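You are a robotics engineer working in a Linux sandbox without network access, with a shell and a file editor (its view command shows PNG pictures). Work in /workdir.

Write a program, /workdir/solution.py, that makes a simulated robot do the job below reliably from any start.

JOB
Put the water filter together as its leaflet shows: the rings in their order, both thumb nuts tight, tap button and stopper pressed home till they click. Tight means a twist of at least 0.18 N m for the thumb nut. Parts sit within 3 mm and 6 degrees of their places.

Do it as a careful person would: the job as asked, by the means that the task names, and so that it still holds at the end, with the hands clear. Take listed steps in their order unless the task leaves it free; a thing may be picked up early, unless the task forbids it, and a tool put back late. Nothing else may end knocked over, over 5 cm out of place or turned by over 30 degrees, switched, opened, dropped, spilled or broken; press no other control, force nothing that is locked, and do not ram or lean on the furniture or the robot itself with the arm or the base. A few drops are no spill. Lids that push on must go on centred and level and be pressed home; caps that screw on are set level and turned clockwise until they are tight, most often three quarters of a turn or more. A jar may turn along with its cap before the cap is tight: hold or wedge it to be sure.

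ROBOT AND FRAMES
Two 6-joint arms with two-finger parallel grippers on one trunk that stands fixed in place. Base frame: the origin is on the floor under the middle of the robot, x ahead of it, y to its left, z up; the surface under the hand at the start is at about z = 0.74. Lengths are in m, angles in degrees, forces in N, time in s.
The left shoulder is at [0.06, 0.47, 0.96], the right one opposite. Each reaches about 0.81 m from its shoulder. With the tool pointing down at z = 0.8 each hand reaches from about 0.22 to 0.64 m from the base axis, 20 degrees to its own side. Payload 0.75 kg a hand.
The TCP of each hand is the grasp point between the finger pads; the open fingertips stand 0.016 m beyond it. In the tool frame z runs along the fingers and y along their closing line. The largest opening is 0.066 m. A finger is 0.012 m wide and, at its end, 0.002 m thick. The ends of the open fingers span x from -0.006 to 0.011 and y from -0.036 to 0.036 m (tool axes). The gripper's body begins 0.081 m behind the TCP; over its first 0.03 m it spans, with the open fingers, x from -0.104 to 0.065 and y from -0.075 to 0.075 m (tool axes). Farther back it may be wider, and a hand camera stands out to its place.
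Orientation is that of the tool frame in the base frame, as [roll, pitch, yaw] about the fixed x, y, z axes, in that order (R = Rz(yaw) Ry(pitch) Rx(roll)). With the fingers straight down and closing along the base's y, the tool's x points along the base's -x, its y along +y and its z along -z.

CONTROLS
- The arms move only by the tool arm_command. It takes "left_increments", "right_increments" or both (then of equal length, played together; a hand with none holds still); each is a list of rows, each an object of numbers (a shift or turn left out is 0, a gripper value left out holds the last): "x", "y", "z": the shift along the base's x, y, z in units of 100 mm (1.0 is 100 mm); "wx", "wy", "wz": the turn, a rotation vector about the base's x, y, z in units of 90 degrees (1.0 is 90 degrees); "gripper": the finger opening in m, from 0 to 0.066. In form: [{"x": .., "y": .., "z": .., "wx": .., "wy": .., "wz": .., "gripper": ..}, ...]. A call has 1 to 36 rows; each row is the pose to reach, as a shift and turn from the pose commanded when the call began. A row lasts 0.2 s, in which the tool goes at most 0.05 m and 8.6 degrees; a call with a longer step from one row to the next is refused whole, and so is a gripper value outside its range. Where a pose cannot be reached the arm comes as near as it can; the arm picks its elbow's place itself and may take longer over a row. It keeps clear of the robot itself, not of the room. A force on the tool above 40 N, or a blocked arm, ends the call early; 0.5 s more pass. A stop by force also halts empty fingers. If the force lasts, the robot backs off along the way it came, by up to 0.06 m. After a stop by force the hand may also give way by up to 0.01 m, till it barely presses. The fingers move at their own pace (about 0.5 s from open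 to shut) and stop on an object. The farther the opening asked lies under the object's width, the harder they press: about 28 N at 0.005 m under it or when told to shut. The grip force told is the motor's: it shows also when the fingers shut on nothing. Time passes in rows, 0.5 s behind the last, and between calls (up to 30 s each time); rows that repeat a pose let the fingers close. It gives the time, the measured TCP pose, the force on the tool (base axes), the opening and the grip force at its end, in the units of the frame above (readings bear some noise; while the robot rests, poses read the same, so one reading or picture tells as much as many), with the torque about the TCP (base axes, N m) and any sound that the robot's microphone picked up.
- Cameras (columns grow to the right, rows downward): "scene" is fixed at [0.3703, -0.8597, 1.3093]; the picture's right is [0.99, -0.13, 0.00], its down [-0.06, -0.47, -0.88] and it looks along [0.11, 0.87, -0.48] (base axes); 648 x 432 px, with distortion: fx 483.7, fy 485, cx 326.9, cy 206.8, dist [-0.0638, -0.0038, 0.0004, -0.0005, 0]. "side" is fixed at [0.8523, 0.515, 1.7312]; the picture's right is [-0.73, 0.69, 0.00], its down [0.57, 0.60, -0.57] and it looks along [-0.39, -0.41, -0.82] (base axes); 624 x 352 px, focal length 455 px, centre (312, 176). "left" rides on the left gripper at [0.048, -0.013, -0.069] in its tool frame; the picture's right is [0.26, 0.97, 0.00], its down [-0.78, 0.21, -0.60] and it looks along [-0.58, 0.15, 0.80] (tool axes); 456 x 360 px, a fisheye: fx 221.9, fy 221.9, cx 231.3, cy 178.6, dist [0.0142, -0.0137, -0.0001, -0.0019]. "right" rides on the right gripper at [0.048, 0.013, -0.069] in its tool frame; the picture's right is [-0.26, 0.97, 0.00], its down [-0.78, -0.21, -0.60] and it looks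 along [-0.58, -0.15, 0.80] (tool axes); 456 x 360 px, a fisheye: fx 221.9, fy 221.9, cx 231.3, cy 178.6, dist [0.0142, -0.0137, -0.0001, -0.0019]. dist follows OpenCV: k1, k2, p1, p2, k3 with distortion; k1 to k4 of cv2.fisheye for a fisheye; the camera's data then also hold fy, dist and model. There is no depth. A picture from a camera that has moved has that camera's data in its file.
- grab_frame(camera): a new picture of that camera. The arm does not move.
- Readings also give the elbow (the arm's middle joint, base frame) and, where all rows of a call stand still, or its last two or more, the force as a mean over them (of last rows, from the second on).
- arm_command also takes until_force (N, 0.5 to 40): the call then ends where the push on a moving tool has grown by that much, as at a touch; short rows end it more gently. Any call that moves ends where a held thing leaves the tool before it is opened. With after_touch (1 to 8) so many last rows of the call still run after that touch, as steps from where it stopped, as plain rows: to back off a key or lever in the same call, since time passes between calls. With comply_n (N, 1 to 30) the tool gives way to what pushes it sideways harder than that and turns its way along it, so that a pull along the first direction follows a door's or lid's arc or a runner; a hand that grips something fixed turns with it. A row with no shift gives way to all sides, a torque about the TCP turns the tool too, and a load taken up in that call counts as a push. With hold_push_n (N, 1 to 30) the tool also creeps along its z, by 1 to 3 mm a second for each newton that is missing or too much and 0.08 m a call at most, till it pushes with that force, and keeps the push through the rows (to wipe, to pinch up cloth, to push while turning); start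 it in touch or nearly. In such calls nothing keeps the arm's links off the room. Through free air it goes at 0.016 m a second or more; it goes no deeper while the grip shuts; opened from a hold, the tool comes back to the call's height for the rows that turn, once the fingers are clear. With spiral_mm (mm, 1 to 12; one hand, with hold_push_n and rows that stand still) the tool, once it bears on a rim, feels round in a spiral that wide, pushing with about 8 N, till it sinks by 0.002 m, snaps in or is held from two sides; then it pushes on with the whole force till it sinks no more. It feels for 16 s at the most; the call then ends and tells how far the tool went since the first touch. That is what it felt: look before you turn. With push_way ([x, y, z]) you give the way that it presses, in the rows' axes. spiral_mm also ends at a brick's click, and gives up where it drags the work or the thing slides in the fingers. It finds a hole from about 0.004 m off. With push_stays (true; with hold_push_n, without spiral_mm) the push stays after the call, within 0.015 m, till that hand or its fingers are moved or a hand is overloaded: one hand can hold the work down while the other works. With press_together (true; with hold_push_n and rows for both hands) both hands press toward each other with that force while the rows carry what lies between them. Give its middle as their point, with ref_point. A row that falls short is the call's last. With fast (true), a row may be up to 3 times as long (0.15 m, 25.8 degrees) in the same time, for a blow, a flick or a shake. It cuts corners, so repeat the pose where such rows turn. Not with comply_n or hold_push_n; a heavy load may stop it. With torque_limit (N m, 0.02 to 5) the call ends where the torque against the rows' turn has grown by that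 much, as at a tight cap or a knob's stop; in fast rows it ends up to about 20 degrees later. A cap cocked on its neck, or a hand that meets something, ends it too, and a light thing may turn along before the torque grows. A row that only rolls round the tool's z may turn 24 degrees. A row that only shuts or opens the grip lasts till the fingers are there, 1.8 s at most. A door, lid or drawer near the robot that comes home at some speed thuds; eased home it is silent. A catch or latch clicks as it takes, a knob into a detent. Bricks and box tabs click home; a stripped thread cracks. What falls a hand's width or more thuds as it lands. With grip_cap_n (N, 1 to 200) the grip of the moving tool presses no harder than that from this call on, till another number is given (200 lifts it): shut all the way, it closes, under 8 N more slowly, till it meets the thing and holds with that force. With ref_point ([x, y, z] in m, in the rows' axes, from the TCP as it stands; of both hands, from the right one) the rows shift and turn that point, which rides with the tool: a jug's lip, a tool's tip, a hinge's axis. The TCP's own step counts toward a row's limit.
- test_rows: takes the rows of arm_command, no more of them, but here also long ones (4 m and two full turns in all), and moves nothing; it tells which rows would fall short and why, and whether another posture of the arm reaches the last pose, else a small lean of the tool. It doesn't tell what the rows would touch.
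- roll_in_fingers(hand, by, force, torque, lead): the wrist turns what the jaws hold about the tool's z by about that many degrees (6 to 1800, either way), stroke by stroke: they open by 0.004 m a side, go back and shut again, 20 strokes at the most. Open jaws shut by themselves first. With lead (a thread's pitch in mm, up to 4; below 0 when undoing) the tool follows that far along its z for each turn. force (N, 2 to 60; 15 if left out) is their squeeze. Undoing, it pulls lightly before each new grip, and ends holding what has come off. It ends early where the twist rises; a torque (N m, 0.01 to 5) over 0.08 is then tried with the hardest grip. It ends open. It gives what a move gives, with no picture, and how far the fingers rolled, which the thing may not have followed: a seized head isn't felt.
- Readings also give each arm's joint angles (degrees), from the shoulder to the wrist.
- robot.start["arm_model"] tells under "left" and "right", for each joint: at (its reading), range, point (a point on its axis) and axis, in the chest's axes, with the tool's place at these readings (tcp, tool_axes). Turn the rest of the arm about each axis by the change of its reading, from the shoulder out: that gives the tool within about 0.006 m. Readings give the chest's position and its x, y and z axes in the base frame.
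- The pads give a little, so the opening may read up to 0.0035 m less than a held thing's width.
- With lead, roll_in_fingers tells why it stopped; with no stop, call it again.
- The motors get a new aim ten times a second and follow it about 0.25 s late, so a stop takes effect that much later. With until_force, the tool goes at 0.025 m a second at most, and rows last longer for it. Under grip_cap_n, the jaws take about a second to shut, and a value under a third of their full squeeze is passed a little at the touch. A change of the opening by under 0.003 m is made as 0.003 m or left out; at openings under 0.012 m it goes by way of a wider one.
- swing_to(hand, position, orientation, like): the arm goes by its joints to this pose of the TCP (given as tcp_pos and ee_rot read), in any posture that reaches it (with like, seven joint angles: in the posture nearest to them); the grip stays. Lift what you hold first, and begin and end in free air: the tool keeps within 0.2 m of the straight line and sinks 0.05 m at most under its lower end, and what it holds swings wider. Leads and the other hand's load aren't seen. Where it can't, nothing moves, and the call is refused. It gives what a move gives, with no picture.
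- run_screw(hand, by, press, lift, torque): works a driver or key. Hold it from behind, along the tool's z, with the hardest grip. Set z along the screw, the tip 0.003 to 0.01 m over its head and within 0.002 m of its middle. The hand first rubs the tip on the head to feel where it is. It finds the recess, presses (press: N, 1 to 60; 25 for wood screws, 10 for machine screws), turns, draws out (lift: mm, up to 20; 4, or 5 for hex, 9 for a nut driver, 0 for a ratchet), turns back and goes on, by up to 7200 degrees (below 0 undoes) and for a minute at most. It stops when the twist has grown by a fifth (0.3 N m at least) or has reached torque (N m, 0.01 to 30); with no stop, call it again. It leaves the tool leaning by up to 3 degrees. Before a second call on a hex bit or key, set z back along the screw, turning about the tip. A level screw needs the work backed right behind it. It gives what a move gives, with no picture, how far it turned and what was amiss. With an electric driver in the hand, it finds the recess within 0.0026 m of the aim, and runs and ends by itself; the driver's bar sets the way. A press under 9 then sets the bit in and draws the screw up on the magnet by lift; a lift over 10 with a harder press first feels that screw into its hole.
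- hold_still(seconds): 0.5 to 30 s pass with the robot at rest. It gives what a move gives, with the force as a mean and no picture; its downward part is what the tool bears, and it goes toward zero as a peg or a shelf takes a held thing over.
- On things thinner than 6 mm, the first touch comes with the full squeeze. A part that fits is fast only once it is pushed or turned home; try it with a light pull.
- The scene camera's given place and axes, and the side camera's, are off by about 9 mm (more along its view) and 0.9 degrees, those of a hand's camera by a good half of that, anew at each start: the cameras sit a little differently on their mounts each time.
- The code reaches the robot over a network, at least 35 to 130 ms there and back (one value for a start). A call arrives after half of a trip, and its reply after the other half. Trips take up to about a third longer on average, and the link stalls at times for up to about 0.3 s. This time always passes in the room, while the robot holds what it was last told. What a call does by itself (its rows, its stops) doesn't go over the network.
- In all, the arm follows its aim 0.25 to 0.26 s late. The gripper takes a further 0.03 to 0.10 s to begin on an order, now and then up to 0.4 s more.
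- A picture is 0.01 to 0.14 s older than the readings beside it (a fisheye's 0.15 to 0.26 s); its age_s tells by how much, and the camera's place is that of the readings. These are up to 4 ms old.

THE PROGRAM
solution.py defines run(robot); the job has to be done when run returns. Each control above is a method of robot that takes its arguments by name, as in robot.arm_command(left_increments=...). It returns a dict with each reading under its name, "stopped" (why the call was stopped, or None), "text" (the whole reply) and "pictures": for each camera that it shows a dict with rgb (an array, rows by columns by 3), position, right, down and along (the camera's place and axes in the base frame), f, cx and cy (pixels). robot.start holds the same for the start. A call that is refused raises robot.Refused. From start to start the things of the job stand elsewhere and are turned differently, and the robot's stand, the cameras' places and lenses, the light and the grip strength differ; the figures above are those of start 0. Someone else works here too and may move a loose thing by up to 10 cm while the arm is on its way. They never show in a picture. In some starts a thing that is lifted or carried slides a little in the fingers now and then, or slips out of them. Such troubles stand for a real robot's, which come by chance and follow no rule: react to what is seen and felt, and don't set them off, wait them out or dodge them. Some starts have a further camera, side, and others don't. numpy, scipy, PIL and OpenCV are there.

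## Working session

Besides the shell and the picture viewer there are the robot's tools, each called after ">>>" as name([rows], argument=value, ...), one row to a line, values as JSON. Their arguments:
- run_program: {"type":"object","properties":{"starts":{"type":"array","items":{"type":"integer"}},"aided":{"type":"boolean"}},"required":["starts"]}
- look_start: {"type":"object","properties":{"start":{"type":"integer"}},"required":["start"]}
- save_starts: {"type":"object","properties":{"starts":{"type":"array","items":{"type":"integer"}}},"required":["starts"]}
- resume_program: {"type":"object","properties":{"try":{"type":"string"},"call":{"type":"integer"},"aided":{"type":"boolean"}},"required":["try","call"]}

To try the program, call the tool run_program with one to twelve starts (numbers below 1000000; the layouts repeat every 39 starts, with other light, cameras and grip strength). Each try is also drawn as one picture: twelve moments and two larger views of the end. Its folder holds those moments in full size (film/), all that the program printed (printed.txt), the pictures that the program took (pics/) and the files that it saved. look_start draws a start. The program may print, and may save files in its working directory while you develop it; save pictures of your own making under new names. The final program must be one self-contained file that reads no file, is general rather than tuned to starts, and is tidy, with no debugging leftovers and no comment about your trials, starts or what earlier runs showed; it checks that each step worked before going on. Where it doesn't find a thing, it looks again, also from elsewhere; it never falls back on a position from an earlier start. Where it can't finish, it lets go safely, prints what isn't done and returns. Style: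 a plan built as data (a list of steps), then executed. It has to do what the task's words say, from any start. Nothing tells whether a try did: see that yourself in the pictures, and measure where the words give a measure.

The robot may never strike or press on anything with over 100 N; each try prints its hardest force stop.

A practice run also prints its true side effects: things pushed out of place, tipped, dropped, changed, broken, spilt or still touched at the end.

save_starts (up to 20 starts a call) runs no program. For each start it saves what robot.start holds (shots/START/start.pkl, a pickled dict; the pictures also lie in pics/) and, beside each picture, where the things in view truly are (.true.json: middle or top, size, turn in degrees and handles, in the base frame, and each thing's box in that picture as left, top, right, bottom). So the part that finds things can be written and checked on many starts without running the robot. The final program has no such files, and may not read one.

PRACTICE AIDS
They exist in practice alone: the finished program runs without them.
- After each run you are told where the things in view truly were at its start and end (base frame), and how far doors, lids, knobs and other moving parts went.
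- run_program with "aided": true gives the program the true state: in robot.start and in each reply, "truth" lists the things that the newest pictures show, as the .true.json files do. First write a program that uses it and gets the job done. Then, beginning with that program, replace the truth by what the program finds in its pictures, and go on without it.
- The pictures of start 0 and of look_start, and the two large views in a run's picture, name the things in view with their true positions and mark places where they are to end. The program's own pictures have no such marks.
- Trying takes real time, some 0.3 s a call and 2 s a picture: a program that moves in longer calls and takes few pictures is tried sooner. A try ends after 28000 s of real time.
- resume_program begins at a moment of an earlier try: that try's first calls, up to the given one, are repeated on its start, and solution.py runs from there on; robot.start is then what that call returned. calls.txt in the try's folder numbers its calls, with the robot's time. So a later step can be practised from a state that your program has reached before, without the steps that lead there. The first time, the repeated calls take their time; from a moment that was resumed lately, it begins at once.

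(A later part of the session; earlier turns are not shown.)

```bash
cd /workdir && cp -r src src_052 && cp solution.py final_052.py && python - <<'E'
import glob,re,collections
tried=collections.defaultdict(list)
for d in glob.glob('runs/*_start*'):
    m=re.match(r'runs/(\d+)_start(\d+)',d); tried[int(m[2])].append(int(m[1]))
lay=collections.Counter(s%39 for s,r in tried.items() if max(r)>=46)
print(sorted(tried)); print([(l,lay[l]) for l in range(39)])
print('shots',sorted(int(x.split('/')[1]) for x in glob.glob('shots/*') if x.split('/')[1].isdigit()))
E
grep -n "open(\|pickle\|import " solution.py
```

```text
[0, 1, 2, 3, 5, 6, 7, 9, 10, 11, 12, 13, 16, 17, 18, 19, 20, 22, 23, 24, 25, 26, 27, 28, 29, 30, 31, 32, 35, 37, 40, 43, 45, 47, 49, 50, 53, 54, 55, 56, 57, 58, 60, 61, 62, 64, 66, 69, 70, 71, 74, 76, 79, 88, 113, 196, 200, 201, 206, 207, 219, 221, 224, 228, 229, 231, 233, 235, 239, 241, 243, 246, 251, 254, 256, 258, 265, 271, 272, 273, 275, 276, 277, 281, 283, 286, 287, 288, 289, 291, 292, 294, 295, 296, 298, 300, 301, 303, 304, 305, 308, 313, 314, 316, 317, 319, 321, 332, 333, 334, 336, 343, 350, 356, 358]
[(0, 1), (1, 3), (2, 2), (3, 1), (4, 2), (5, 4), (6, 1), (7, 3), (8, 1), (9, 2), (10, 1), (11, 1), (12, 2), (13, 1), (14, 1), (15, 1), (16, 1), (17, 1), (18, 1), (19, 1), (20, 2), (21, 2), (22, 3), (23, 1), (24, 3), (25, 1), (26, 1), (27, 1), (28, 1), (29, 1), (30, 1), (31, 3), (32, 1), (33, 1), (34, 1), (35, 1), (36, 1), (37, 1), (38, 3)]
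shots [0, 1, 2, 3, 4, 5, 6, 7, 8, 9, 10, 11, 12, 13, 14, 15, 16, 17, 18, 19, 20, 21, 22, 23, 24, 25, 26, 27, 28, 29, 30, 31, 32, 33, 34, 35, 36, 37, 38]
1:import math
2:from collections import Counter
3:from dataclasses import dataclass, field, replace
4:from itertools import product
6:import cv2
7:import numpy as np
8:from scipy.linalg import block_diag
9:from scipy.ndimage import map_coordinates, maximum_filter
10:from scipy.optimize import minimize
11:from scipy.signal import fftconvolve
12:from scipy.sparse.csgraph import dijkstra
13:from scipy.spatial import ConvexHull, cKDTree
14:from scipy.spatial.transform import Rotation
```

>>> run_program(starts=[395,360,390,393,396,362,365,367,370,377,381,386], aided=false)

```text
start 395: the program ran to its end; ended at 3042 s after 1579 calls; force stops 1, the hardest at 46 N; side effects: none; picture: runs/052_start395/film.png
truly, at the start (base frame, m): filter base middle [0.56, -0.035, 0.861], turned -90.0 degrees; rubber seat middle [0.415, 0.109, 0.756], turned 105.0 degrees; mineral ring middle [0.552, 0.394, 0.761], turned -152.0 degrees; upper tank middle [0.599, 0.245, 0.804], turned -90.0 degrees; carbon ring middle [0.478, 0.426, 0.755], turned 114.0 degrees; ceramic candle middle [0.516, 0.098, 0.783], turned 88.0 degrees; rubber seat middle [0.404, -0.49, 0.752], turned -8.0 degrees; mineral ring middle [0.417, -0.313, 0.761], turned -90.0 degrees; carbon ring middle [0.436, -0.242, 0.761], turned 8.0 degrees; sand ring middle [0.384, 0.412, 0.758], turned 144.0 degrees; sand ring middle [0.413, -0.056, 0.761], turned 107.0 degrees; ceramic candle middle [0.438, -0.383, 0.783], turned 6.0 degrees; tank lid middle [0.604, -0.286, 0.769], turned 138.0 degrees; thumb nut middle [0.481, 0.281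, 0.76], turned 5.0 degrees; thumb nut middle [0.569, -0.456, 0.76], turned -153.0 degrees; filler stopper middle [0.36, -0.214, 0.753], turned -142.0 degrees
truly, at the end (base frame, m): filter base middle [0.511, -0.039, 0.861], turned -90.0 degrees; rubber seat middle [0.531, 0.001, 0.889], turned 45.0 degrees; mineral ring middle [0.531, 0.001, 0.903], turned -129.0 degrees; upper tank middle [0.531, -0.039, 0.937], turned -122.0 degrees; carbon ring middle [0.531, 0.0, 0.921], turned -22.0 degrees; ceramic candle middle [0.531, 0.001, 0.925], turned 113.0 degrees; rubber seat middle [0.532, -0.078, 0.889], turned 132.0 degrees; mineral ring middle [0.532, -0.077, 0.903], turned -150.0 degrees; carbon ring middle [0.532, -0.078, 0.921], turned -64.0 degrees; sand ring middle [0.531, 0.0, 0.939], turned -15.0 degrees; ceramic candle middle [0.532, -0.077, 0.925], turned -28.0 degrees; tank lid middle [0.532, -0.039, 0.999], turned 126.0 degrees; thumb nut middle [0.531, 0.0, 0.964], turned -180.0 degrees; thumb nut middle [0.531, -0.078, 0.964], turned 83.0 degrees; filler stopper middle [0.532, -0.039, 1.018], turned -80.0 degrees; tap button middle [0.415, -0.04, 0.823], turned 131.0 degrees
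The filter is put together.

start 360: the program ran to its end; ended at 2588 s after 1370 calls; force stops 0; side effects: none; picture: runs/052_start360/film.png
truly, at the start (base frame, m): filter base middle [0.547, 0.051, 0.861], turned -87.0 degrees; rubber seat middle [0.38, 0.178, 0.756], turned -9.0 degrees; mineral ring middle [0.519, 0.468, 0.761], turned -94.0 degrees; upper tank middle [0.573, 0.332, 0.804], turned -87.0 degrees; carbon ring middle [0.367, 0.501, 0.755], turned 72.0 degrees; ceramic candle middle [0.577, 0.192, 0.783], turned 45.0 degrees; rubber seat middle [0.499, -0.388, 0.756], turned -71.0 degrees; mineral ring middle [0.418, -0.261, 0.761], turned -113.0 degrees; carbon ring middle [0.414, -0.151, 0.761], turned -87.0 degrees; sand ring middle [0.411, 0.397, 0.761], turned 86.0 degrees; sand ring middle [0.391, -0.091, 0.761], turned 64.0 degrees; ceramic candle middle [0.383, 0.036, 0.783], turned 153.0 degrees; tank lid middle [0.555, -0.237, 0.769], turned -92.0 degrees; thumb nut middle [0.38, 0.339, 0.76], turned -15.0 degrees; thumb nut middle [0.409, -0.385, 0.76], turned 50.0 degrees; filler stopper middle [0.488, -0.099, 0.764], turned 177.0 degrees
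truly, at the end (base frame, m): filter base middle [0.501, 0.056, 0.861], turned -89.0 degrees; rubber seat middle [0.52, 0.094, 0.889], turned -83.0 degrees; mineral ring middle [0.52, 0.095, 0.903], turned -52.0 degrees; upper tank middle [0.52, 0.055, 0.937], turned -53.0 degrees; carbon ring middle [0.52, 0.095, 0.921], turned -50.0 degrees; ceramic candle middle [0.522, 0.017, 0.925], turned 15.0 degrees; rubber seat middle [0.521, 0.017, 0.889], turned -108.0 degrees; mineral ring middle [0.521, 0.018, 0.903], turned 165.0 degrees; carbon ring middle [0.521, 0.017, 0.921], turned -134.0 degrees; sand ring middle [0.52, 0.095, 0.939], turned -24.0 degrees; sand ring middle [0.521, 0.017, 0.939], turned 66.0 degrees; ceramic candle middle [0.52, 0.094, 0.925], turned 104.0 degrees; tank lid middle [0.521, 0.055, 0.999], turned -16.0 degrees; thumb nut middle [0.52, 0.095, 0.964], turned 168.0 degrees; thumb nut middle [0.521, 0.017, 0.964], turned -96.0 degrees; filler stopper middle [0.521, 0.055, 1.018], turned 129.0 degrees
The filter is put together.

start 390: the program ran to its end; ended at 2280 s after 1181 calls; force stops 0; side effects: none; picture: runs/052_start390/film.png
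truly, at the start (base frame, m): filter base middle [0.417, 0.096, 0.861], turned -93.0 degrees; rubber seat middle [0.262, 0.379, 0.756], turned 15.0 degrees; mineral ring middle [0.235, 0.287, 0.759], turned 17.0 degrees; upper tank middle [0.547, 0.428, 0.804], turned -121.0 degrees; carbon ring middle [0.443, 0.241, 0.761], turned -71.0 degrees; ceramic candle middle [0.234, 0.073, 0.783], turned 157.0 degrees; rubber seat middle [0.271, -0.223, 0.756], turned -120.0 degrees; mineral ring middle [0.453, -0.323, 0.761], turned -106.0 degrees; carbon ring middle [0.224, -0.136, 0.761], turned 73.0 degrees; sand ring middle [0.356, 0.396, 0.761], turned 104.0 degrees; sand ring middle [0.366, -0.04, 0.761], turned -144.0 degrees; ceramic candle middle [0.301, -0.109, 0.783], turned -176.0 degrees; tank lid middle [0.443, -0.186, 0.769], turned -93.0 degrees; thumb nut middle [0.403, 0.515, 0.76], turned -81.0 degrees; thumb nut middle [0.284, -0.334, 0.76], turned -125.0 degrees; filler stopper middle [0.435, -0.058, 0.764], turned -111.0 degrees
truly, at the end (base frame, m): filter base middle [0.414, 0.098, 0.861], turned -93.0 degrees; rubber seat middle [0.436, 0.137, 0.889], turned -20.0 degrees; mineral ring middle [0.435, 0.136, 0.903], turned 104.0 degrees; upper tank middle [0.434, 0.097, 0.937], turned -144.0 degrees; carbon ring middle [0.436, 0.136, 0.921], turned 24.0 degrees; ceramic candle middle [0.436, 0.136, 0.925], turned 145.0 degrees; rubber seat middle [0.431, 0.059, 0.889], turned 157.0 degrees; mineral ring middle [0.431, 0.059, 0.903], turned -7.0 degrees; carbon ring middle [0.432, 0.059, 0.921], turned -58.0 degrees; sand ring middle [0.435, 0.137, 0.939], turned 81.0 degrees; ceramic candle middle [0.432, 0.059, 0.925], turned -152.0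 degrees; tank lid middle [0.434, 0.097, 0.999], turned -8.0 degrees; thumb nut middle [0.436, 0.136, 0.964], turned 158.0 degrees; thumb nut middle [0.432, 0.059, 0.964], turned -86.0 degrees; filler stopper middle [0.434, 0.097, 1.018], turned -151.0 degrees; tap button middle [0.318, 0.103, 0.823], turned -84.0 degrees
The filter is put together.

start 393: the program ran to its end; ended at 2338 s after 1193 calls; force stops 0; side effects: none; picture: runs/052_start393/film.png
truly, at the start (base frame, m): filter base middle [0.416, -0.027, 0.861], turned -88.0 degrees; rubber seat middle [0.468, 0.116, 0.756], turned 79.0 degrees; mineral ring middle [0.291, 0.373, 0.761], turned -98.0 degrees; upper tank middle [0.521, 0.278, 0.804], turned 89.0 degrees; carbon ring middle [0.257, 0.216, 0.761], turned -74.0 degrees; ceramic candle middle [0.35, 0.116, 0.783], turned -88.0 degrees; rubber seat middle [0.249, -0.397, 0.756], turned 95.0 degrees; mineral ring middle [0.311, -0.266, 0.761], turned 22.0 degrees; carbon ring middle [0.229, -0.221, 0.758], turned 139.0 degrees; sand ring middle [0.409, 0.402, 0.761], turned 96.0 degrees; sand ring middle [0.247, -0.143, 0.761], turned 141.0 degrees; ceramic candle middle [0.405, -0.161, 0.783], turned -82.0 degrees; tank lid middle [0.465, -0.305, 0.769], turned -88.0 degrees; thumb nut middle [0.208, 0.272, 0.752], turned 156.0 degrees; thumb nut middle [0.312, -0.369, 0.76], turned 138.0 degrees; filler stopper middle [0.562, -0.156, 0.764], turned -36.0 degrees
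truly, at the end (base frame, m): filter base middle [0.417, -0.025, 0.861], turned -87.0 degrees; rubber seat middle [0.434, 0.015, 0.889], turned 115.0 degrees; mineral ring middle [0.434, 0.014, 0.903], turned 143.0 degrees; upper tank middle [0.437, -0.024, 0.937], turned 8.0 degrees; carbon ring middle [0.434, 0.014, 0.921], turned 11.0 degrees; ceramic candle middle [0.434, 0.014, 0.925], turned -136.0 degrees; rubber seat middle [0.438, -0.063, 0.889], turned 11.0 degrees; mineral ring middle [0.438, -0.063, 0.903], turned -50.0 degrees; carbon ring middle [0.438, -0.063, 0.921], turned -79.0 degrees; sand ring middle [0.434, 0.015, 0.939], turned 133.0 degrees; sand ring middle [0.438, -0.063, 0.939], turned 72.0 degrees; ceramic candle middle [0.439, -0.063, 0.925], turned -141.0 degrees; tank lid middle [0.437, -0.024, 0.999], turned -137.0 degrees; thumb nut middle [0.434, 0.015, 0.964], turned -116.0 degrees; thumb nut middle [0.438, -0.063, 0.964], turned 1.0 degrees; filler stopper middle [0.437, -0.024, 1.018], turned -36.0 degrees
The filter is put together.

start 396: the program ran to its end; ended at 2510 s after 1281 calls; force stops 0; side effects: none; picture: runs/052_start396/film.png
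truly, at the start (base frame, m): filter base middle [0.458, -0.103, 0.861], turned -88.0 degrees; rubber seat middle [0.288, -0.008, 0.756], turned 91.0 degrees; mineral ring middle [0.451, 0.355, 0.755], turned -162.0 degrees; upper tank middle [0.493, 0.2, 0.804], turned 10.0 degrees; carbon ring middle [0.331, 0.18, 0.761], turned -58.0 degrees; ceramic candle middle [0.393, 0.04, 0.783], turned -88.0 degrees; rubber seat middle [0.294, -0.483, 0.756], turned -38.0 degrees; mineral ring middle [0.405, -0.452, 0.761], turned -152.0 degrees; carbon ring middle [0.286, -0.2, 0.761], turned 167.0 degrees; sand ring middle [0.248, 0.117, 0.755], turned -175.0 degrees; sand ring middle [0.303, -0.077, 0.761], turned 122.0 degrees; ceramic candle middle [0.32, -0.378, 0.783], turned -63.0 degrees; tank lid middle [0.559, -0.457, 0.769], turned -169.0 degrees; thumb nut middle [0.326, 0.267, 0.76], turned 30.0 degrees; thumb nut middle [0.415, -0.543, 0.76], turned 153.0 degrees; filler stopper middle [0.675, -0.084, 0.752], turned -160.0 degrees
truly, at the end (base frame, m): filter base middle [0.418, -0.106, 0.861], turned -90.0 degrees; rubber seat middle [0.438, -0.068, 0.889], turned 77.0 degrees; mineral ring middle [0.437, -0.068, 0.903], turned -153.0 degrees; upper tank middle [0.438, -0.106, 0.937], turned 54.0 degrees; carbon ring middle [0.437, -0.068, 0.921], turned -157.0 degrees; ceramic candle middle [0.437, -0.068, 0.925], turned -18.0 degrees; rubber seat middle [0.438, -0.146, 0.889], turned 7.0 degrees; mineral ring middle [0.438, -0.145, 0.903], turned -118.0 degrees; carbon ring middle [0.438, -0.145, 0.921], turned 115.0 degrees; sand ring middle [0.437, -0.068, 0.939], turned -67.0 degrees; sand ring middle [0.439, -0.145, 0.939], turned 168.0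 degrees; ceramic candle middle [0.438, -0.145, 0.925], turned -39.0 degrees; tank lid middle [0.439, -0.105, 0.999], turned -121.0 degrees; thumb nut middle [0.438, -0.067, 0.964], turned 9.0 degrees; thumb nut middle [0.438, -0.145, 0.964], turned 130.0 degrees; filler stopper middle [0.439, -0.105, 1.018], turned 77.0 degrees
The filter is put together.

start 362: the program ran to its end; ended at 2516 s after 1322 calls; force stops 0; side effects: none; picture: runs/052_start362/film.png
truly, at the start (base frame, m): filter base middle [0.504, 0.009, 0.861], turned -91.0 degrees; rubber seat middle [0.328, 0.059, 0.756], turned -53.0 degrees; mineral ring middle [0.316, 0.198, 0.759], turned -117.0 degrees; upper tank middle [0.544, 0.319, 0.804], turned 97.0 degrees; carbon ring middle [0.396, 0.29, 0.761], turned -119.0 degrees; ceramic candle middle [0.475, 0.15, 0.783], turned -24.0 degrees; rubber seat middle [0.326, -0.199, 0.756], turned 141.0 degrees; mineral ring middle [0.329, -0.277, 0.761], turned 95.0 degrees; carbon ring middle [0.489, -0.44, 0.757], turned 80.0 degrees; sand ring middle [0.576, 0.153, 0.761], turned -179.0 degrees; sand ring middle [0.536, -0.124, 0.761], turned -174.0 degrees; ceramic candle middle [0.467, -0.133, 0.783], turned -177.0 degrees; tank lid middle [0.568, -0.272, 0.769], turned -2.0 degrees; thumb nut middle [0.491, 0.459, 0.753], turned -49.0 degrees; thumb nut middle [0.424, -0.222, 0.76], turned -90.0 degrees; filler stopper middle [0.667, -0.11, 0.757], turned -45.0 degrees
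truly, at the end (base frame, m): filter base middle [0.502, 0.009, 0.861], turned -89.0 degrees; rubber seat middle [0.521, 0.048, 0.889], turned 21.0 degrees; upper tank middle [0.522, 0.01, 0.937], turned 144.0 degrees; carbon ring middle [0.521, 0.048, 0.921], turned 148.0 degrees; ceramic candle middle [0.521, 0.048, 0.925], turned 16.0 degrees; rubber seat middle [0.522, -0.03, 0.889], turned 59.0 degrees; mineral ring middle [0.522, -0.029, 0.903], turned 26.0 degrees; sand ring middle [0.521, 0.049, 0.939], turned -141.0 degrees; ceramic candle middle [0.523, -0.029, 0.925], turned 149.0 degrees; tank lid middle [0.522, 0.01, 0.999], turned -29.0 degrees; thumb nut middle [0.521, 0.049, 0.964], turned 78.0 degrees; thumb nut middle [0.522, -0.029, 0.964], turned 131.0 degrees; filler stopper middle [0.522, 0.01, 1.018], turned 13.0 degrees; tap button middle [0.405, 0.008, 0.823], turned 41.0 degrees
The filter is put together.

start 365: the program ran to its end; ended at 2555 s after 1343 calls; force stops 0; side effects: none; picture: runs/052_start365/film.png
truly, at the start (base frame, m): filter base middle [0.462, -0.053, 0.861], turned -91.0 degrees; rubber seat middle [0.4, 0.082, 0.756], turned 165.0 degrees; mineral ring middle [0.365, 0.167, 0.761], turned -30.0 degrees; upper tank middle [0.539, 0.252, 0.804], turned 58.0 degrees; carbon ring middle [0.503, 0.072, 0.761], turned -168.0 degrees; ceramic candle middle [0.396, -0.188, 0.783], turned 77.0 degrees; rubber seat middle [0.266, -0.399, 0.754], turned 57.0 degrees; mineral ring middle [0.266, -0.313, 0.758], turned 111.0 degrees; carbon ring middle [0.324, -0.202, 0.761], turned -12.0 degrees; sand ring middle [0.319, 0.333, 0.761], turned 38.0 degrees; sand ring middle [0.468, -0.19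, 0.761], turned -165.0 degrees; ceramic candle middle [0.287, -0.104, 0.783], turned -115.0 degrees; tank lid middle [0.543, -0.393, 0.769], turned -123.0 degrees; thumb nut middle [0.325, 0.401, 0.751], turned 90.0 degrees; thumb nut middle [0.364, -0.31, 0.76], turned 133.0 degrees; filler stopper middle [0.62, -0.214, 0.753], turned -88.0 degrees
truly, at the end (base frame, m): filter base middle [0.462, -0.054, 0.861], turned -92.0 degrees; rubber seat middle [0.482, -0.016, 0.889], turned 116.0 degrees; upper tank middle [0.482, -0.055, 0.937], turned -34.0 degrees; carbon ring middle [0.483, -0.016, 0.921], turned -146.0 degrees; ceramic candle middle [0.481, -0.093, 0.925], turned 29.0 degrees; rubber seat middle [0.481, -0.094, 0.889], turned -66.0 degrees; mineral ring middle [0.481, -0.094, 0.903], turned -51.0 degrees; carbon ring middle [0.481, -0.094, 0.921], turned 48.0 degrees; sand ring middle [0.483, -0.016, 0.939], turned -72.0 degrees; ceramic candle middle [0.483, -0.017, 0.925], turned -127.0 degrees; tank lid middle [0.482, -0.054, 0.999], turned -27.0 degrees; thumb nut middle [0.483, -0.016, 0.964], turned -126.0 degrees; thumb nut middle [0.48, -0.094, 0.964], turned -39.0 degrees; filler stopper middle [0.482, -0.054, 1.018], turned -41.0 degrees; tap button middle [0.366, -0.051, 0.823], turned -122.0 degrees
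The filter is put together.

start 367: the program ran to its end; ended at 2284 s after 1172 calls; force stops 0; side effects: none; picture: runs/052_start367/film.png
truly, at the start (base frame, m): filter base middle [0.409, 0.071, 0.861], turned -89.0 degrees; rubber seat middle [0.229, 0.05, 0.756], turned -82.0 degrees; mineral ring middle [0.337, 0.476, 0.761], turned 166.0 degrees; upper tank middle [0.557, 0.352, 0.804], turned -74.0 degrees; carbon ring middle [0.268, 0.489, 0.761], turned -66.0 degrees; ceramic candle middle [0.346, 0.215, 0.783], turned -89.0 degrees; rubber seat middle [0.444, -0.363, 0.756], turned -104.0 degrees; mineral ring middle [0.215, -0.289, 0.756], turned 150.0 degrees; carbon ring middle [0.349, -0.386, 0.756], turned -38.0 degrees; sand ring middle [0.288, 0.333, 0.761], turned 164.0 degrees; sand ring middle [0.257, 0.23, 0.761], turned 150.0 degrees; ceramic candle middle [0.35, -0.075, 0.783], turned -89.0 degrees; tank lid middle [0.452, -0.209, 0.769], turned -89.0 degrees; thumb nut middle [0.419, 0.523, 0.751], turned 84.0 degrees; thumb nut middle [0.261, -0.345, 0.76], turned 7.0 degrees; filler stopper middle [0.314, -0.205, 0.764], turned 44.0 degrees
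truly, at the end (base frame, m): filter base middle [0.405, 0.073, 0.861], turned -89.0 degrees; rubber seat middle [0.424, 0.112, 0.889], turned 51.0 degrees; mineral ring middle [0.424, 0.112, 0.903], turned 122.0 degrees; upper tank middle [0.425, 0.074, 0.937], turned -123.0 degrees; carbon ring middle [0.424, 0.112, 0.921], turned -29.0 degrees; ceramic candle middle [0.425, 0.112, 0.925], turned -112.0 degrees; rubber seat middle [0.425, 0.035, 0.889], turned 5.0 degrees; mineral ring middle [0.425, 0.035, 0.903], turned 5.0 degrees; carbon ring middle [0.425, 0.035, 0.921], turned 116.0 degrees; sand ring middle [0.424, 0.112, 0.939], turned 154.0 degrees; sand ring middle [0.425, 0.035, 0.939], turned -101.0 degrees; ceramic candle middle [0.426, 0.035, 0.925], turned -125.0 degrees; tank lid middle [0.426, 0.073, 0.999], turned 4.0 degrees; thumb nut middle [0.424, 0.113, 0.964], turned -118.0 degrees; filler stopper middle [0.426, 0.073, 1.018], turned -28.0 degrees; tap button middle [0.309, 0.071, 0.823], turned 121.0 degrees
The filter is put together.

start 370: the program ran to its end; ended at 2346 s after 1229 calls; force stops 0; side effects: none; picture: runs/052_start370/film.png
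truly, at the start (base frame, m): filter base middle [0.412, 0.072, 0.861], turned -89.0 degrees; rubber seat middle [0.22, 0.224, 0.755], turned 10.0 degrees; mineral ring middle [0.304, 0.246, 0.761], turned 129.0 degrees; upper tank middle [0.446, 0.353, 0.804], turned -89.0 degrees; carbon ring middle [0.431, 0.512, 0.761], turned 51.0 degrees; ceramic candle middle [0.252, 0.033, 0.783], turned 132.0 degrees; rubber seat middle [0.277, -0.292, 0.756], turned -89.0 degrees; mineral ring middle [0.303, -0.221, 0.761], turned 49.0 degrees; carbon ring middle [0.221, -0.057, 0.758], turned -83.0 degrees; sand ring middle [0.24, 0.356, 0.761], turned -130.0 degrees; sand ring middle [0.27, 0.106, 0.761], turned 177.0 degrees; ceramic candle middle [0.384, -0.354, 0.783], turned 130.0 degrees; tank lid middle [0.457, -0.207, 0.769], turned -89.0 degrees; thumb nut middle [0.306, 0.52, 0.753], turned -56.0 degrees; thumb nut middle [0.275, -0.355, 0.76], turned -151.0 degrees; filler stopper middle [0.5, -0.076, 0.764], turned 55.0 degrees
truly, at the end (base frame, m): filter base middle [0.409, 0.074, 0.861], turned -90.0 degrees; rubber seat middle [0.427, 0.114, 0.889], turned 95.0 degrees; mineral ring middle [0.428, 0.114, 0.903], turned 115.0 degrees; upper tank middle [0.428, 0.074, 0.937], turned -148.0 degrees; carbon ring middle [0.428, 0.113, 0.921], turned -34.0 degrees; ceramic candle middle [0.428, 0.113, 0.925], turned 159.0 degrees; rubber seat middle [0.428, 0.035, 0.889], turned -160.0 degrees; carbon ring middle [0.428, 0.036, 0.921], turned 130.0 degrees; sand ring middle [0.428, 0.114, 0.939], turned -24.0 degrees; sand ring middle [0.428, 0.036, 0.939], turned -159.0 degrees; ceramic candle middle [0.428, 0.036, 0.925], turned -120.0 degrees;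 tank lid middle [0.428, 0.074, 0.999], turned 5.0 degrees; thumb nut middle [0.428, 0.035, 0.964], turned 70.0 degrees; filler stopper middle [0.428, 0.074, 1.018], turned 31.0 degrees; tap button middle [0.312, 0.074, 0.823], turned 8.0 degrees; kitchen cloth middle [0.437, -0.661, 0.763], its own corners [[0.406, -0.757, 0.746], [0.479, -0.729, 0.741], [0.449, -0.581, 0.741], [0.33, -0.632, 0.741]], 24% lying open
The filter is put together.

start 377: the program ran to its end; ended at 3371 s after 1583 calls; force stops 0; side effects: none; picture: runs/052_start377/film.png
truly, at the start (base frame, m): filter base middle [0.458, -0.073, 0.861], turned -89.0 degrees; rubber seat middle [0.314, 0.184, 0.756], turned -180.0 degrees; mineral ring middle [0.373, 0.319, 0.761], turned 180.0 degrees; upper tank middle [0.608, 0.159, 0.803], turned 149.0 degrees; carbon ring middle [0.398, 0.154, 0.761], turned 144.0 degrees; ceramic candle middle [0.288, -0.175, 0.783], turned -4.0 degrees; rubber seat middle [0.274, -0.449, 0.754], turned 84.0 degrees; mineral ring middle [0.31, -0.07, 0.761], turned -157.0 degrees; carbon ring middle [0.323, -0.525, 0.758], turned 31.0 degrees; sand ring middle [0.42, 0.225, 0.761], turned -95.0 degrees; sand ring middle [0.417, -0.444, 0.761], turned -45.0 degrees; ceramic candle middle [0.286, -0.354, 0.783], turned 101.0 degrees; tank lid middle [0.562, -0.35, 0.769], turned -87.0 degrees; thumb nut middle [0.303, 0.407, 0.748], turned -29.0 degrees; thumb nut middle [0.38, -0.219, 0.76], turned -137.0 degrees; filler stopper middle [0.666, -0.13, 0.752], turned 159.0 degrees
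truly, at the end (base frame, m): filter base middle [0.458, -0.074, 0.861], turned -89.0 degrees; rubber seat middle [0.477, -0.034, 0.889], turned 95.0 degrees; mineral ring middle [0.477, -0.034, 0.903], turned 71.0 degrees; upper tank middle [0.478, -0.074, 0.937], turned 160.0 degrees; carbon ring middle [0.477, -0.034, 0.921], turned 71.0 degrees; ceramic candle middle [0.477, -0.034, 0.925], turned -77.0 degrees; rubber seat middle [0.477, -0.112, 0.889], turned 34.0 degrees; mineral ring middle [0.478, -0.112, 0.903], turned -157.0 degrees; carbon ring middle [0.478, -0.112, 0.921], turned 173.0 degrees; sand ring middle [0.477, -0.034, 0.939], turned 179.0 degrees; sand ring middle [0.478, -0.112, 0.939], turned -82.0 degrees; ceramic candle middle [0.478, -0.112, 0.925], turned 40.0 degrees; tank lid middle [0.478, -0.08, 1.003], turned -99.0 degrees; thumb nut middle [0.477, -0.034, 0.964], turned 88.0 degrees; filler stopper middle [0.666, -0.13, 0.752], turned 159.0 degrees; tap button middle [0.361, -0.075, 0.823], turned -9.0 degrees
Stopped, because the filter's base is not where it was. Not done: fit the tank lid, fit the filler stopper, press the filler stopper.

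start 381: the program ran to its end; ended at 2554 s after 1356 calls; force stops 0; side effects: none; picture: runs/052_start381/film.png
truly, at the start (base frame, m): filter base middle [0.532, 0.006, 0.861], turned -91.0 degrees; rubber seat middle [0.344, 0.194, 0.754], turned 71.0 degrees; mineral ring middle [0.425, 0.242, 0.761], turned -118.0 degrees; upper tank middle [0.641, 0.37, 0.804], turned -88.0 degrees; carbon ring middle [0.656, 0.151, 0.761], turned 47.0 degrees; ceramic candle middle [0.475, 0.152, 0.783], turned -91.0 degrees; rubber seat middle [0.333, -0.426, 0.755], turned 105.0 degrees; mineral ring middle [0.328, -0.349, 0.757], turned -109.0 degrees; carbon ring middle [0.364, -0.242, 0.761], turned 67.0 degrees; sand ring middle [0.502, 0.226, 0.761], turned -180.0 degrees; sand ring middle [0.352, -0.01, 0.761], turned 7.0 degrees; ceramic candle middle [0.445, -0.455, 0.778], turned 141.0 degrees; tank lid middle [0.566, -0.275, 0.769], turned -91.0 degrees; thumb nut middle [0.566, 0.243, 0.76], turned -33.0 degrees; thumb nut middle [0.442, -0.255, 0.76], turned 52.0 degrees; filler stopper middle [0.48, -0.147, 0.764], turned -105.0 degrees
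truly, at the end (base frame, m): filter base middle [0.535, 0.003, 0.861], turned -87.0 degrees; rubber seat middle [0.552, 0.043, 0.889], turned 172.0 degrees; mineral ring middle [0.552, 0.043, 0.903], turned -43.0 degrees; upper tank middle [0.554, 0.004, 0.937], turned -66.0 degrees; ceramic candle middle [0.553, 0.043, 0.925], turned -27.0 degrees; rubber seat middle [0.557, -0.035, 0.889], turned -21.0 degrees; mineral ring middle [0.556, -0.034, 0.903], turned 143.0 degrees; carbon ring middle [0.557, -0.034, 0.921], turned 156.0 degrees; sand ring middle [0.552, 0.044, 0.939], turned -107.0 degrees; sand ring middle [0.556, -0.034, 0.939], turned 36.0 degrees; ceramic candle middle [0.557, -0.035, 0.925], turned -96.0 degrees; tank lid middle [0.555, 0.004, 0.999], turned -7.0 degrees; thumb nut middle [0.552, 0.043, 0.964], turned -173.0 degrees; thumb nut middle [0.557, -0.035, 0.964], turned 42.0 degrees; filler stopper middle [0.555, 0.004, 1.018], turned -34.0 degrees; tap button middle [0.438, -0.003, 0.823], turned -108.0 degrees
The filter is put together.

start 386: the program ran to its end; ended at 2151 s after 1173 calls; force stops 0; side effects: none; picture: runs/052_start386/film.png
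truly, at the start (base frame, m): filter base middle [0.406, 0.003, 0.861], turned -89.0 degrees; rubber seat middle [0.452, 0.14, 0.756], turned 92.0 degrees; mineral ring middle [0.214, -0.059, 0.758], turned 85.0 degrees; upper tank middle [0.537, 0.304, 0.804], turned -131.0 degrees; carbon ring middle [0.257, 0.425, 0.761], turned 20.0 degrees; ceramic candle middle [0.246, 0.185, 0.783], turned -53.0 degrees; rubber seat middle [0.23, -0.33, 0.756], turned 168.0 degrees; mineral ring middle [0.214, -0.262, 0.757], turned 94.0 degrees; carbon ring middle [0.234, -0.447, 0.758], turned -168.0 degrees; sand ring middle [0.246, 0.35, 0.761], turned -59.0 degrees; sand ring middle [0.226, -0.127, 0.761], turned -130.0 degrees; ceramic candle middle [0.437, -0.139, 0.783], turned 111.0 degrees; tank lid middle [0.476, -0.353, 0.769], turned -5.0 degrees; thumb nut middle [0.325, 0.46, 0.748], turned 31.0 degrees; thumb nut middle [0.294, -0.389, 0.76], turned 8.0 degrees; filler stopper middle [0.569, -0.18, 0.757], turned 40.0 degrees
truly, at the end (base frame, m): filter base middle [0.406, 0.004, 0.861], turned -90.0 degrees; mineral ring middle [0.426, 0.043, 0.903], turned -74.0 degrees; upper tank middle [0.426, 0.004, 0.937], turned 148.0 degrees; carbon ring middle [0.426, 0.043, 0.921], turned -136.0 degrees; ceramic candle middle [0.426, 0.043, 0.925], turned 20.0 degrees; rubber seat middle [0.426, -0.034, 0.889], turned 59.0 degrees; mineral ring middle [0.426, -0.034, 0.903], turned -106.0 degrees; carbon ring middle [0.426, -0.034, 0.921], turned 16.0 degrees; sand ring middle [0.426, 0.044, 0.939], turned 27.0 degrees; sand ring middle [0.426, -0.034, 0.939], turned 100.0 degrees; ceramic candle middle [0.427, -0.034, 0.925], turned 88.0 degrees; tank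 lid middle [0.427, 0.004, 0.999], turned 103.0 degrees; thumb nut middle [0.426, 0.043, 0.964], turned 160.0 degrees; thumb nut middle [0.426, -0.035, 0.964], turned 63.0 degrees; filler stopper middle [0.427, 0.004, 1.018], turned 47.0 degrees; tap button middle [0.31, 0.004, 0.823], turned 86.0 degrees
The filter is put together.
```

```bash
cd /workdir && cmp solution.py final_052.py && ls runs/052_start377 runs/052_start377/film && ls runs/052_start377/pics | wc -l && cat runs/052_start377/printed.txt | tail && wc -l runs/052_start377/calls.txt && cat z1.py z2.py z3.py z4.py
```

```text
runs/052_start377:
calls.txt
film
film.png
pics
printed.txt
solution.py

runs/052_start377/film:
00_0s.png
01_58s.png
02_143s.png
03_320s.png
04_499s.png
05_772s.png
06_1065s.png
07_1328s.png
08_1645s.png
09_2249s.png
10_2765s.png
11_3371s.png
808
Stopped, because the filter's base is not where it was. Not done: fit the tank lid, fit the filler stopper, press the filler stopper.
1583 runs/052_start377/calls.txt
import sys,json,glob,re,numpy as np
d=sys.argv[1]; lo,hi=(int(sys.argv[2]),int(sys.argv[3])) if len(sys.argv)>2 else (0,9999)
calls=[l.split() for l in open(d+'/calls.txt')]; T={int(c[0]):float(c[1]) for c in calls}
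P=sorted((int(re.search(r'pics/(\d+)_',f)[1]),f) for f in glob.glob(d+'/pics/*.json'))
out=[]
for n,f in P:
    if n and lo<=n<=hi:
        j=json.load(open(f)); p=np.array(j['position']); a=np.array(j['along']); tip=p+0.1*a
        out.append(f"{n}{f[-10:-5].strip('_')[0].upper()} {T.get(n,0):.0f}s ({tip[0]*100:.0f},{tip[1]*100:.0f},{tip[2]*100:.0f})")
print(' | '.join(out))
import sys,glob,cv2,numpy as np
d=sys.argv[1]; ims=[]
for n in sys.argv[2:]:
    f=glob.glob(f'{d}/pics/{int(n):03d}_*.png')[0]; a=cv2.imread(f); a=cv2.resize(a,(456,360)); cv2.putText(a,f.split('/')[-1],(4,18),0,0.6,(0,255,0),2); ims.append(a)
while len(ims)%3: ims.append(ims[0]*0)
cv2.imwrite('v/a.png',np.vstack([np.hstack(ims[i:i+3]) for i in range(0,len(ims),3)]))
import sys,json,glob,re,numpy as np
d=sys.argv[1]; lo,hi=int(sys.argv[2]),int(sys.argv[3])
calls=[l.split() for l in open(d+'/calls.txt')]
P=[x for x in sorted((int(re.search(r'pics/(\d+)_',f)[1]),f) for f in glob.glob(d+'/pics/*.json')) if x[0]]
k=0; last=0; o=[]
for c in calls:
    t=float(c[1]); s=f"{c[0]}:{t-last:.1f}"
    if c[3]=='grab_frame':
        n,f=P[k]; k+=1; j=json.load(open(f)); tip=np.array(j['position'])+0.1*np.array(j['along']); s=f"[{c[0]} pic{n}{f[-10:-5].strip('_')[0].upper()} ({tip[0]*100:.0f},{tip[1]*100:.0f},{tip[2]*100:.0f})]"
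    if lo<=int(c[0])<=hi: o.append(s)
    last=t
print(' '.join(o))
import sys,pickle,numpy as np
np.set_printoptions(precision=2,suppress=True,linewidth=200)
L=pickle.load(open(sys.argv[1]+'/log.pkl','rb')); h=sys.argv[2]
for i in range(int(sys.argv[3]),int(sys.argv[4])):
    n,k,r=L[i]
    if n=='arm_command':
        print(i,len(k.get(h+'_increments',[])),'TL' if 'torque_limit' in k else '  ',np.array(r[h+'_tcp_pos'])*1e3,np.array(r[h+'_ee_rot']),'F',r[h+'_force'],'M',r[h+'_moment'],'op',r[h+'_opening'],r[h+'_grasp_force'],np.array(r[h+'_joint angles']).round(),(r['stopped'] or '')[15:50])
    else: print(i,n)
```

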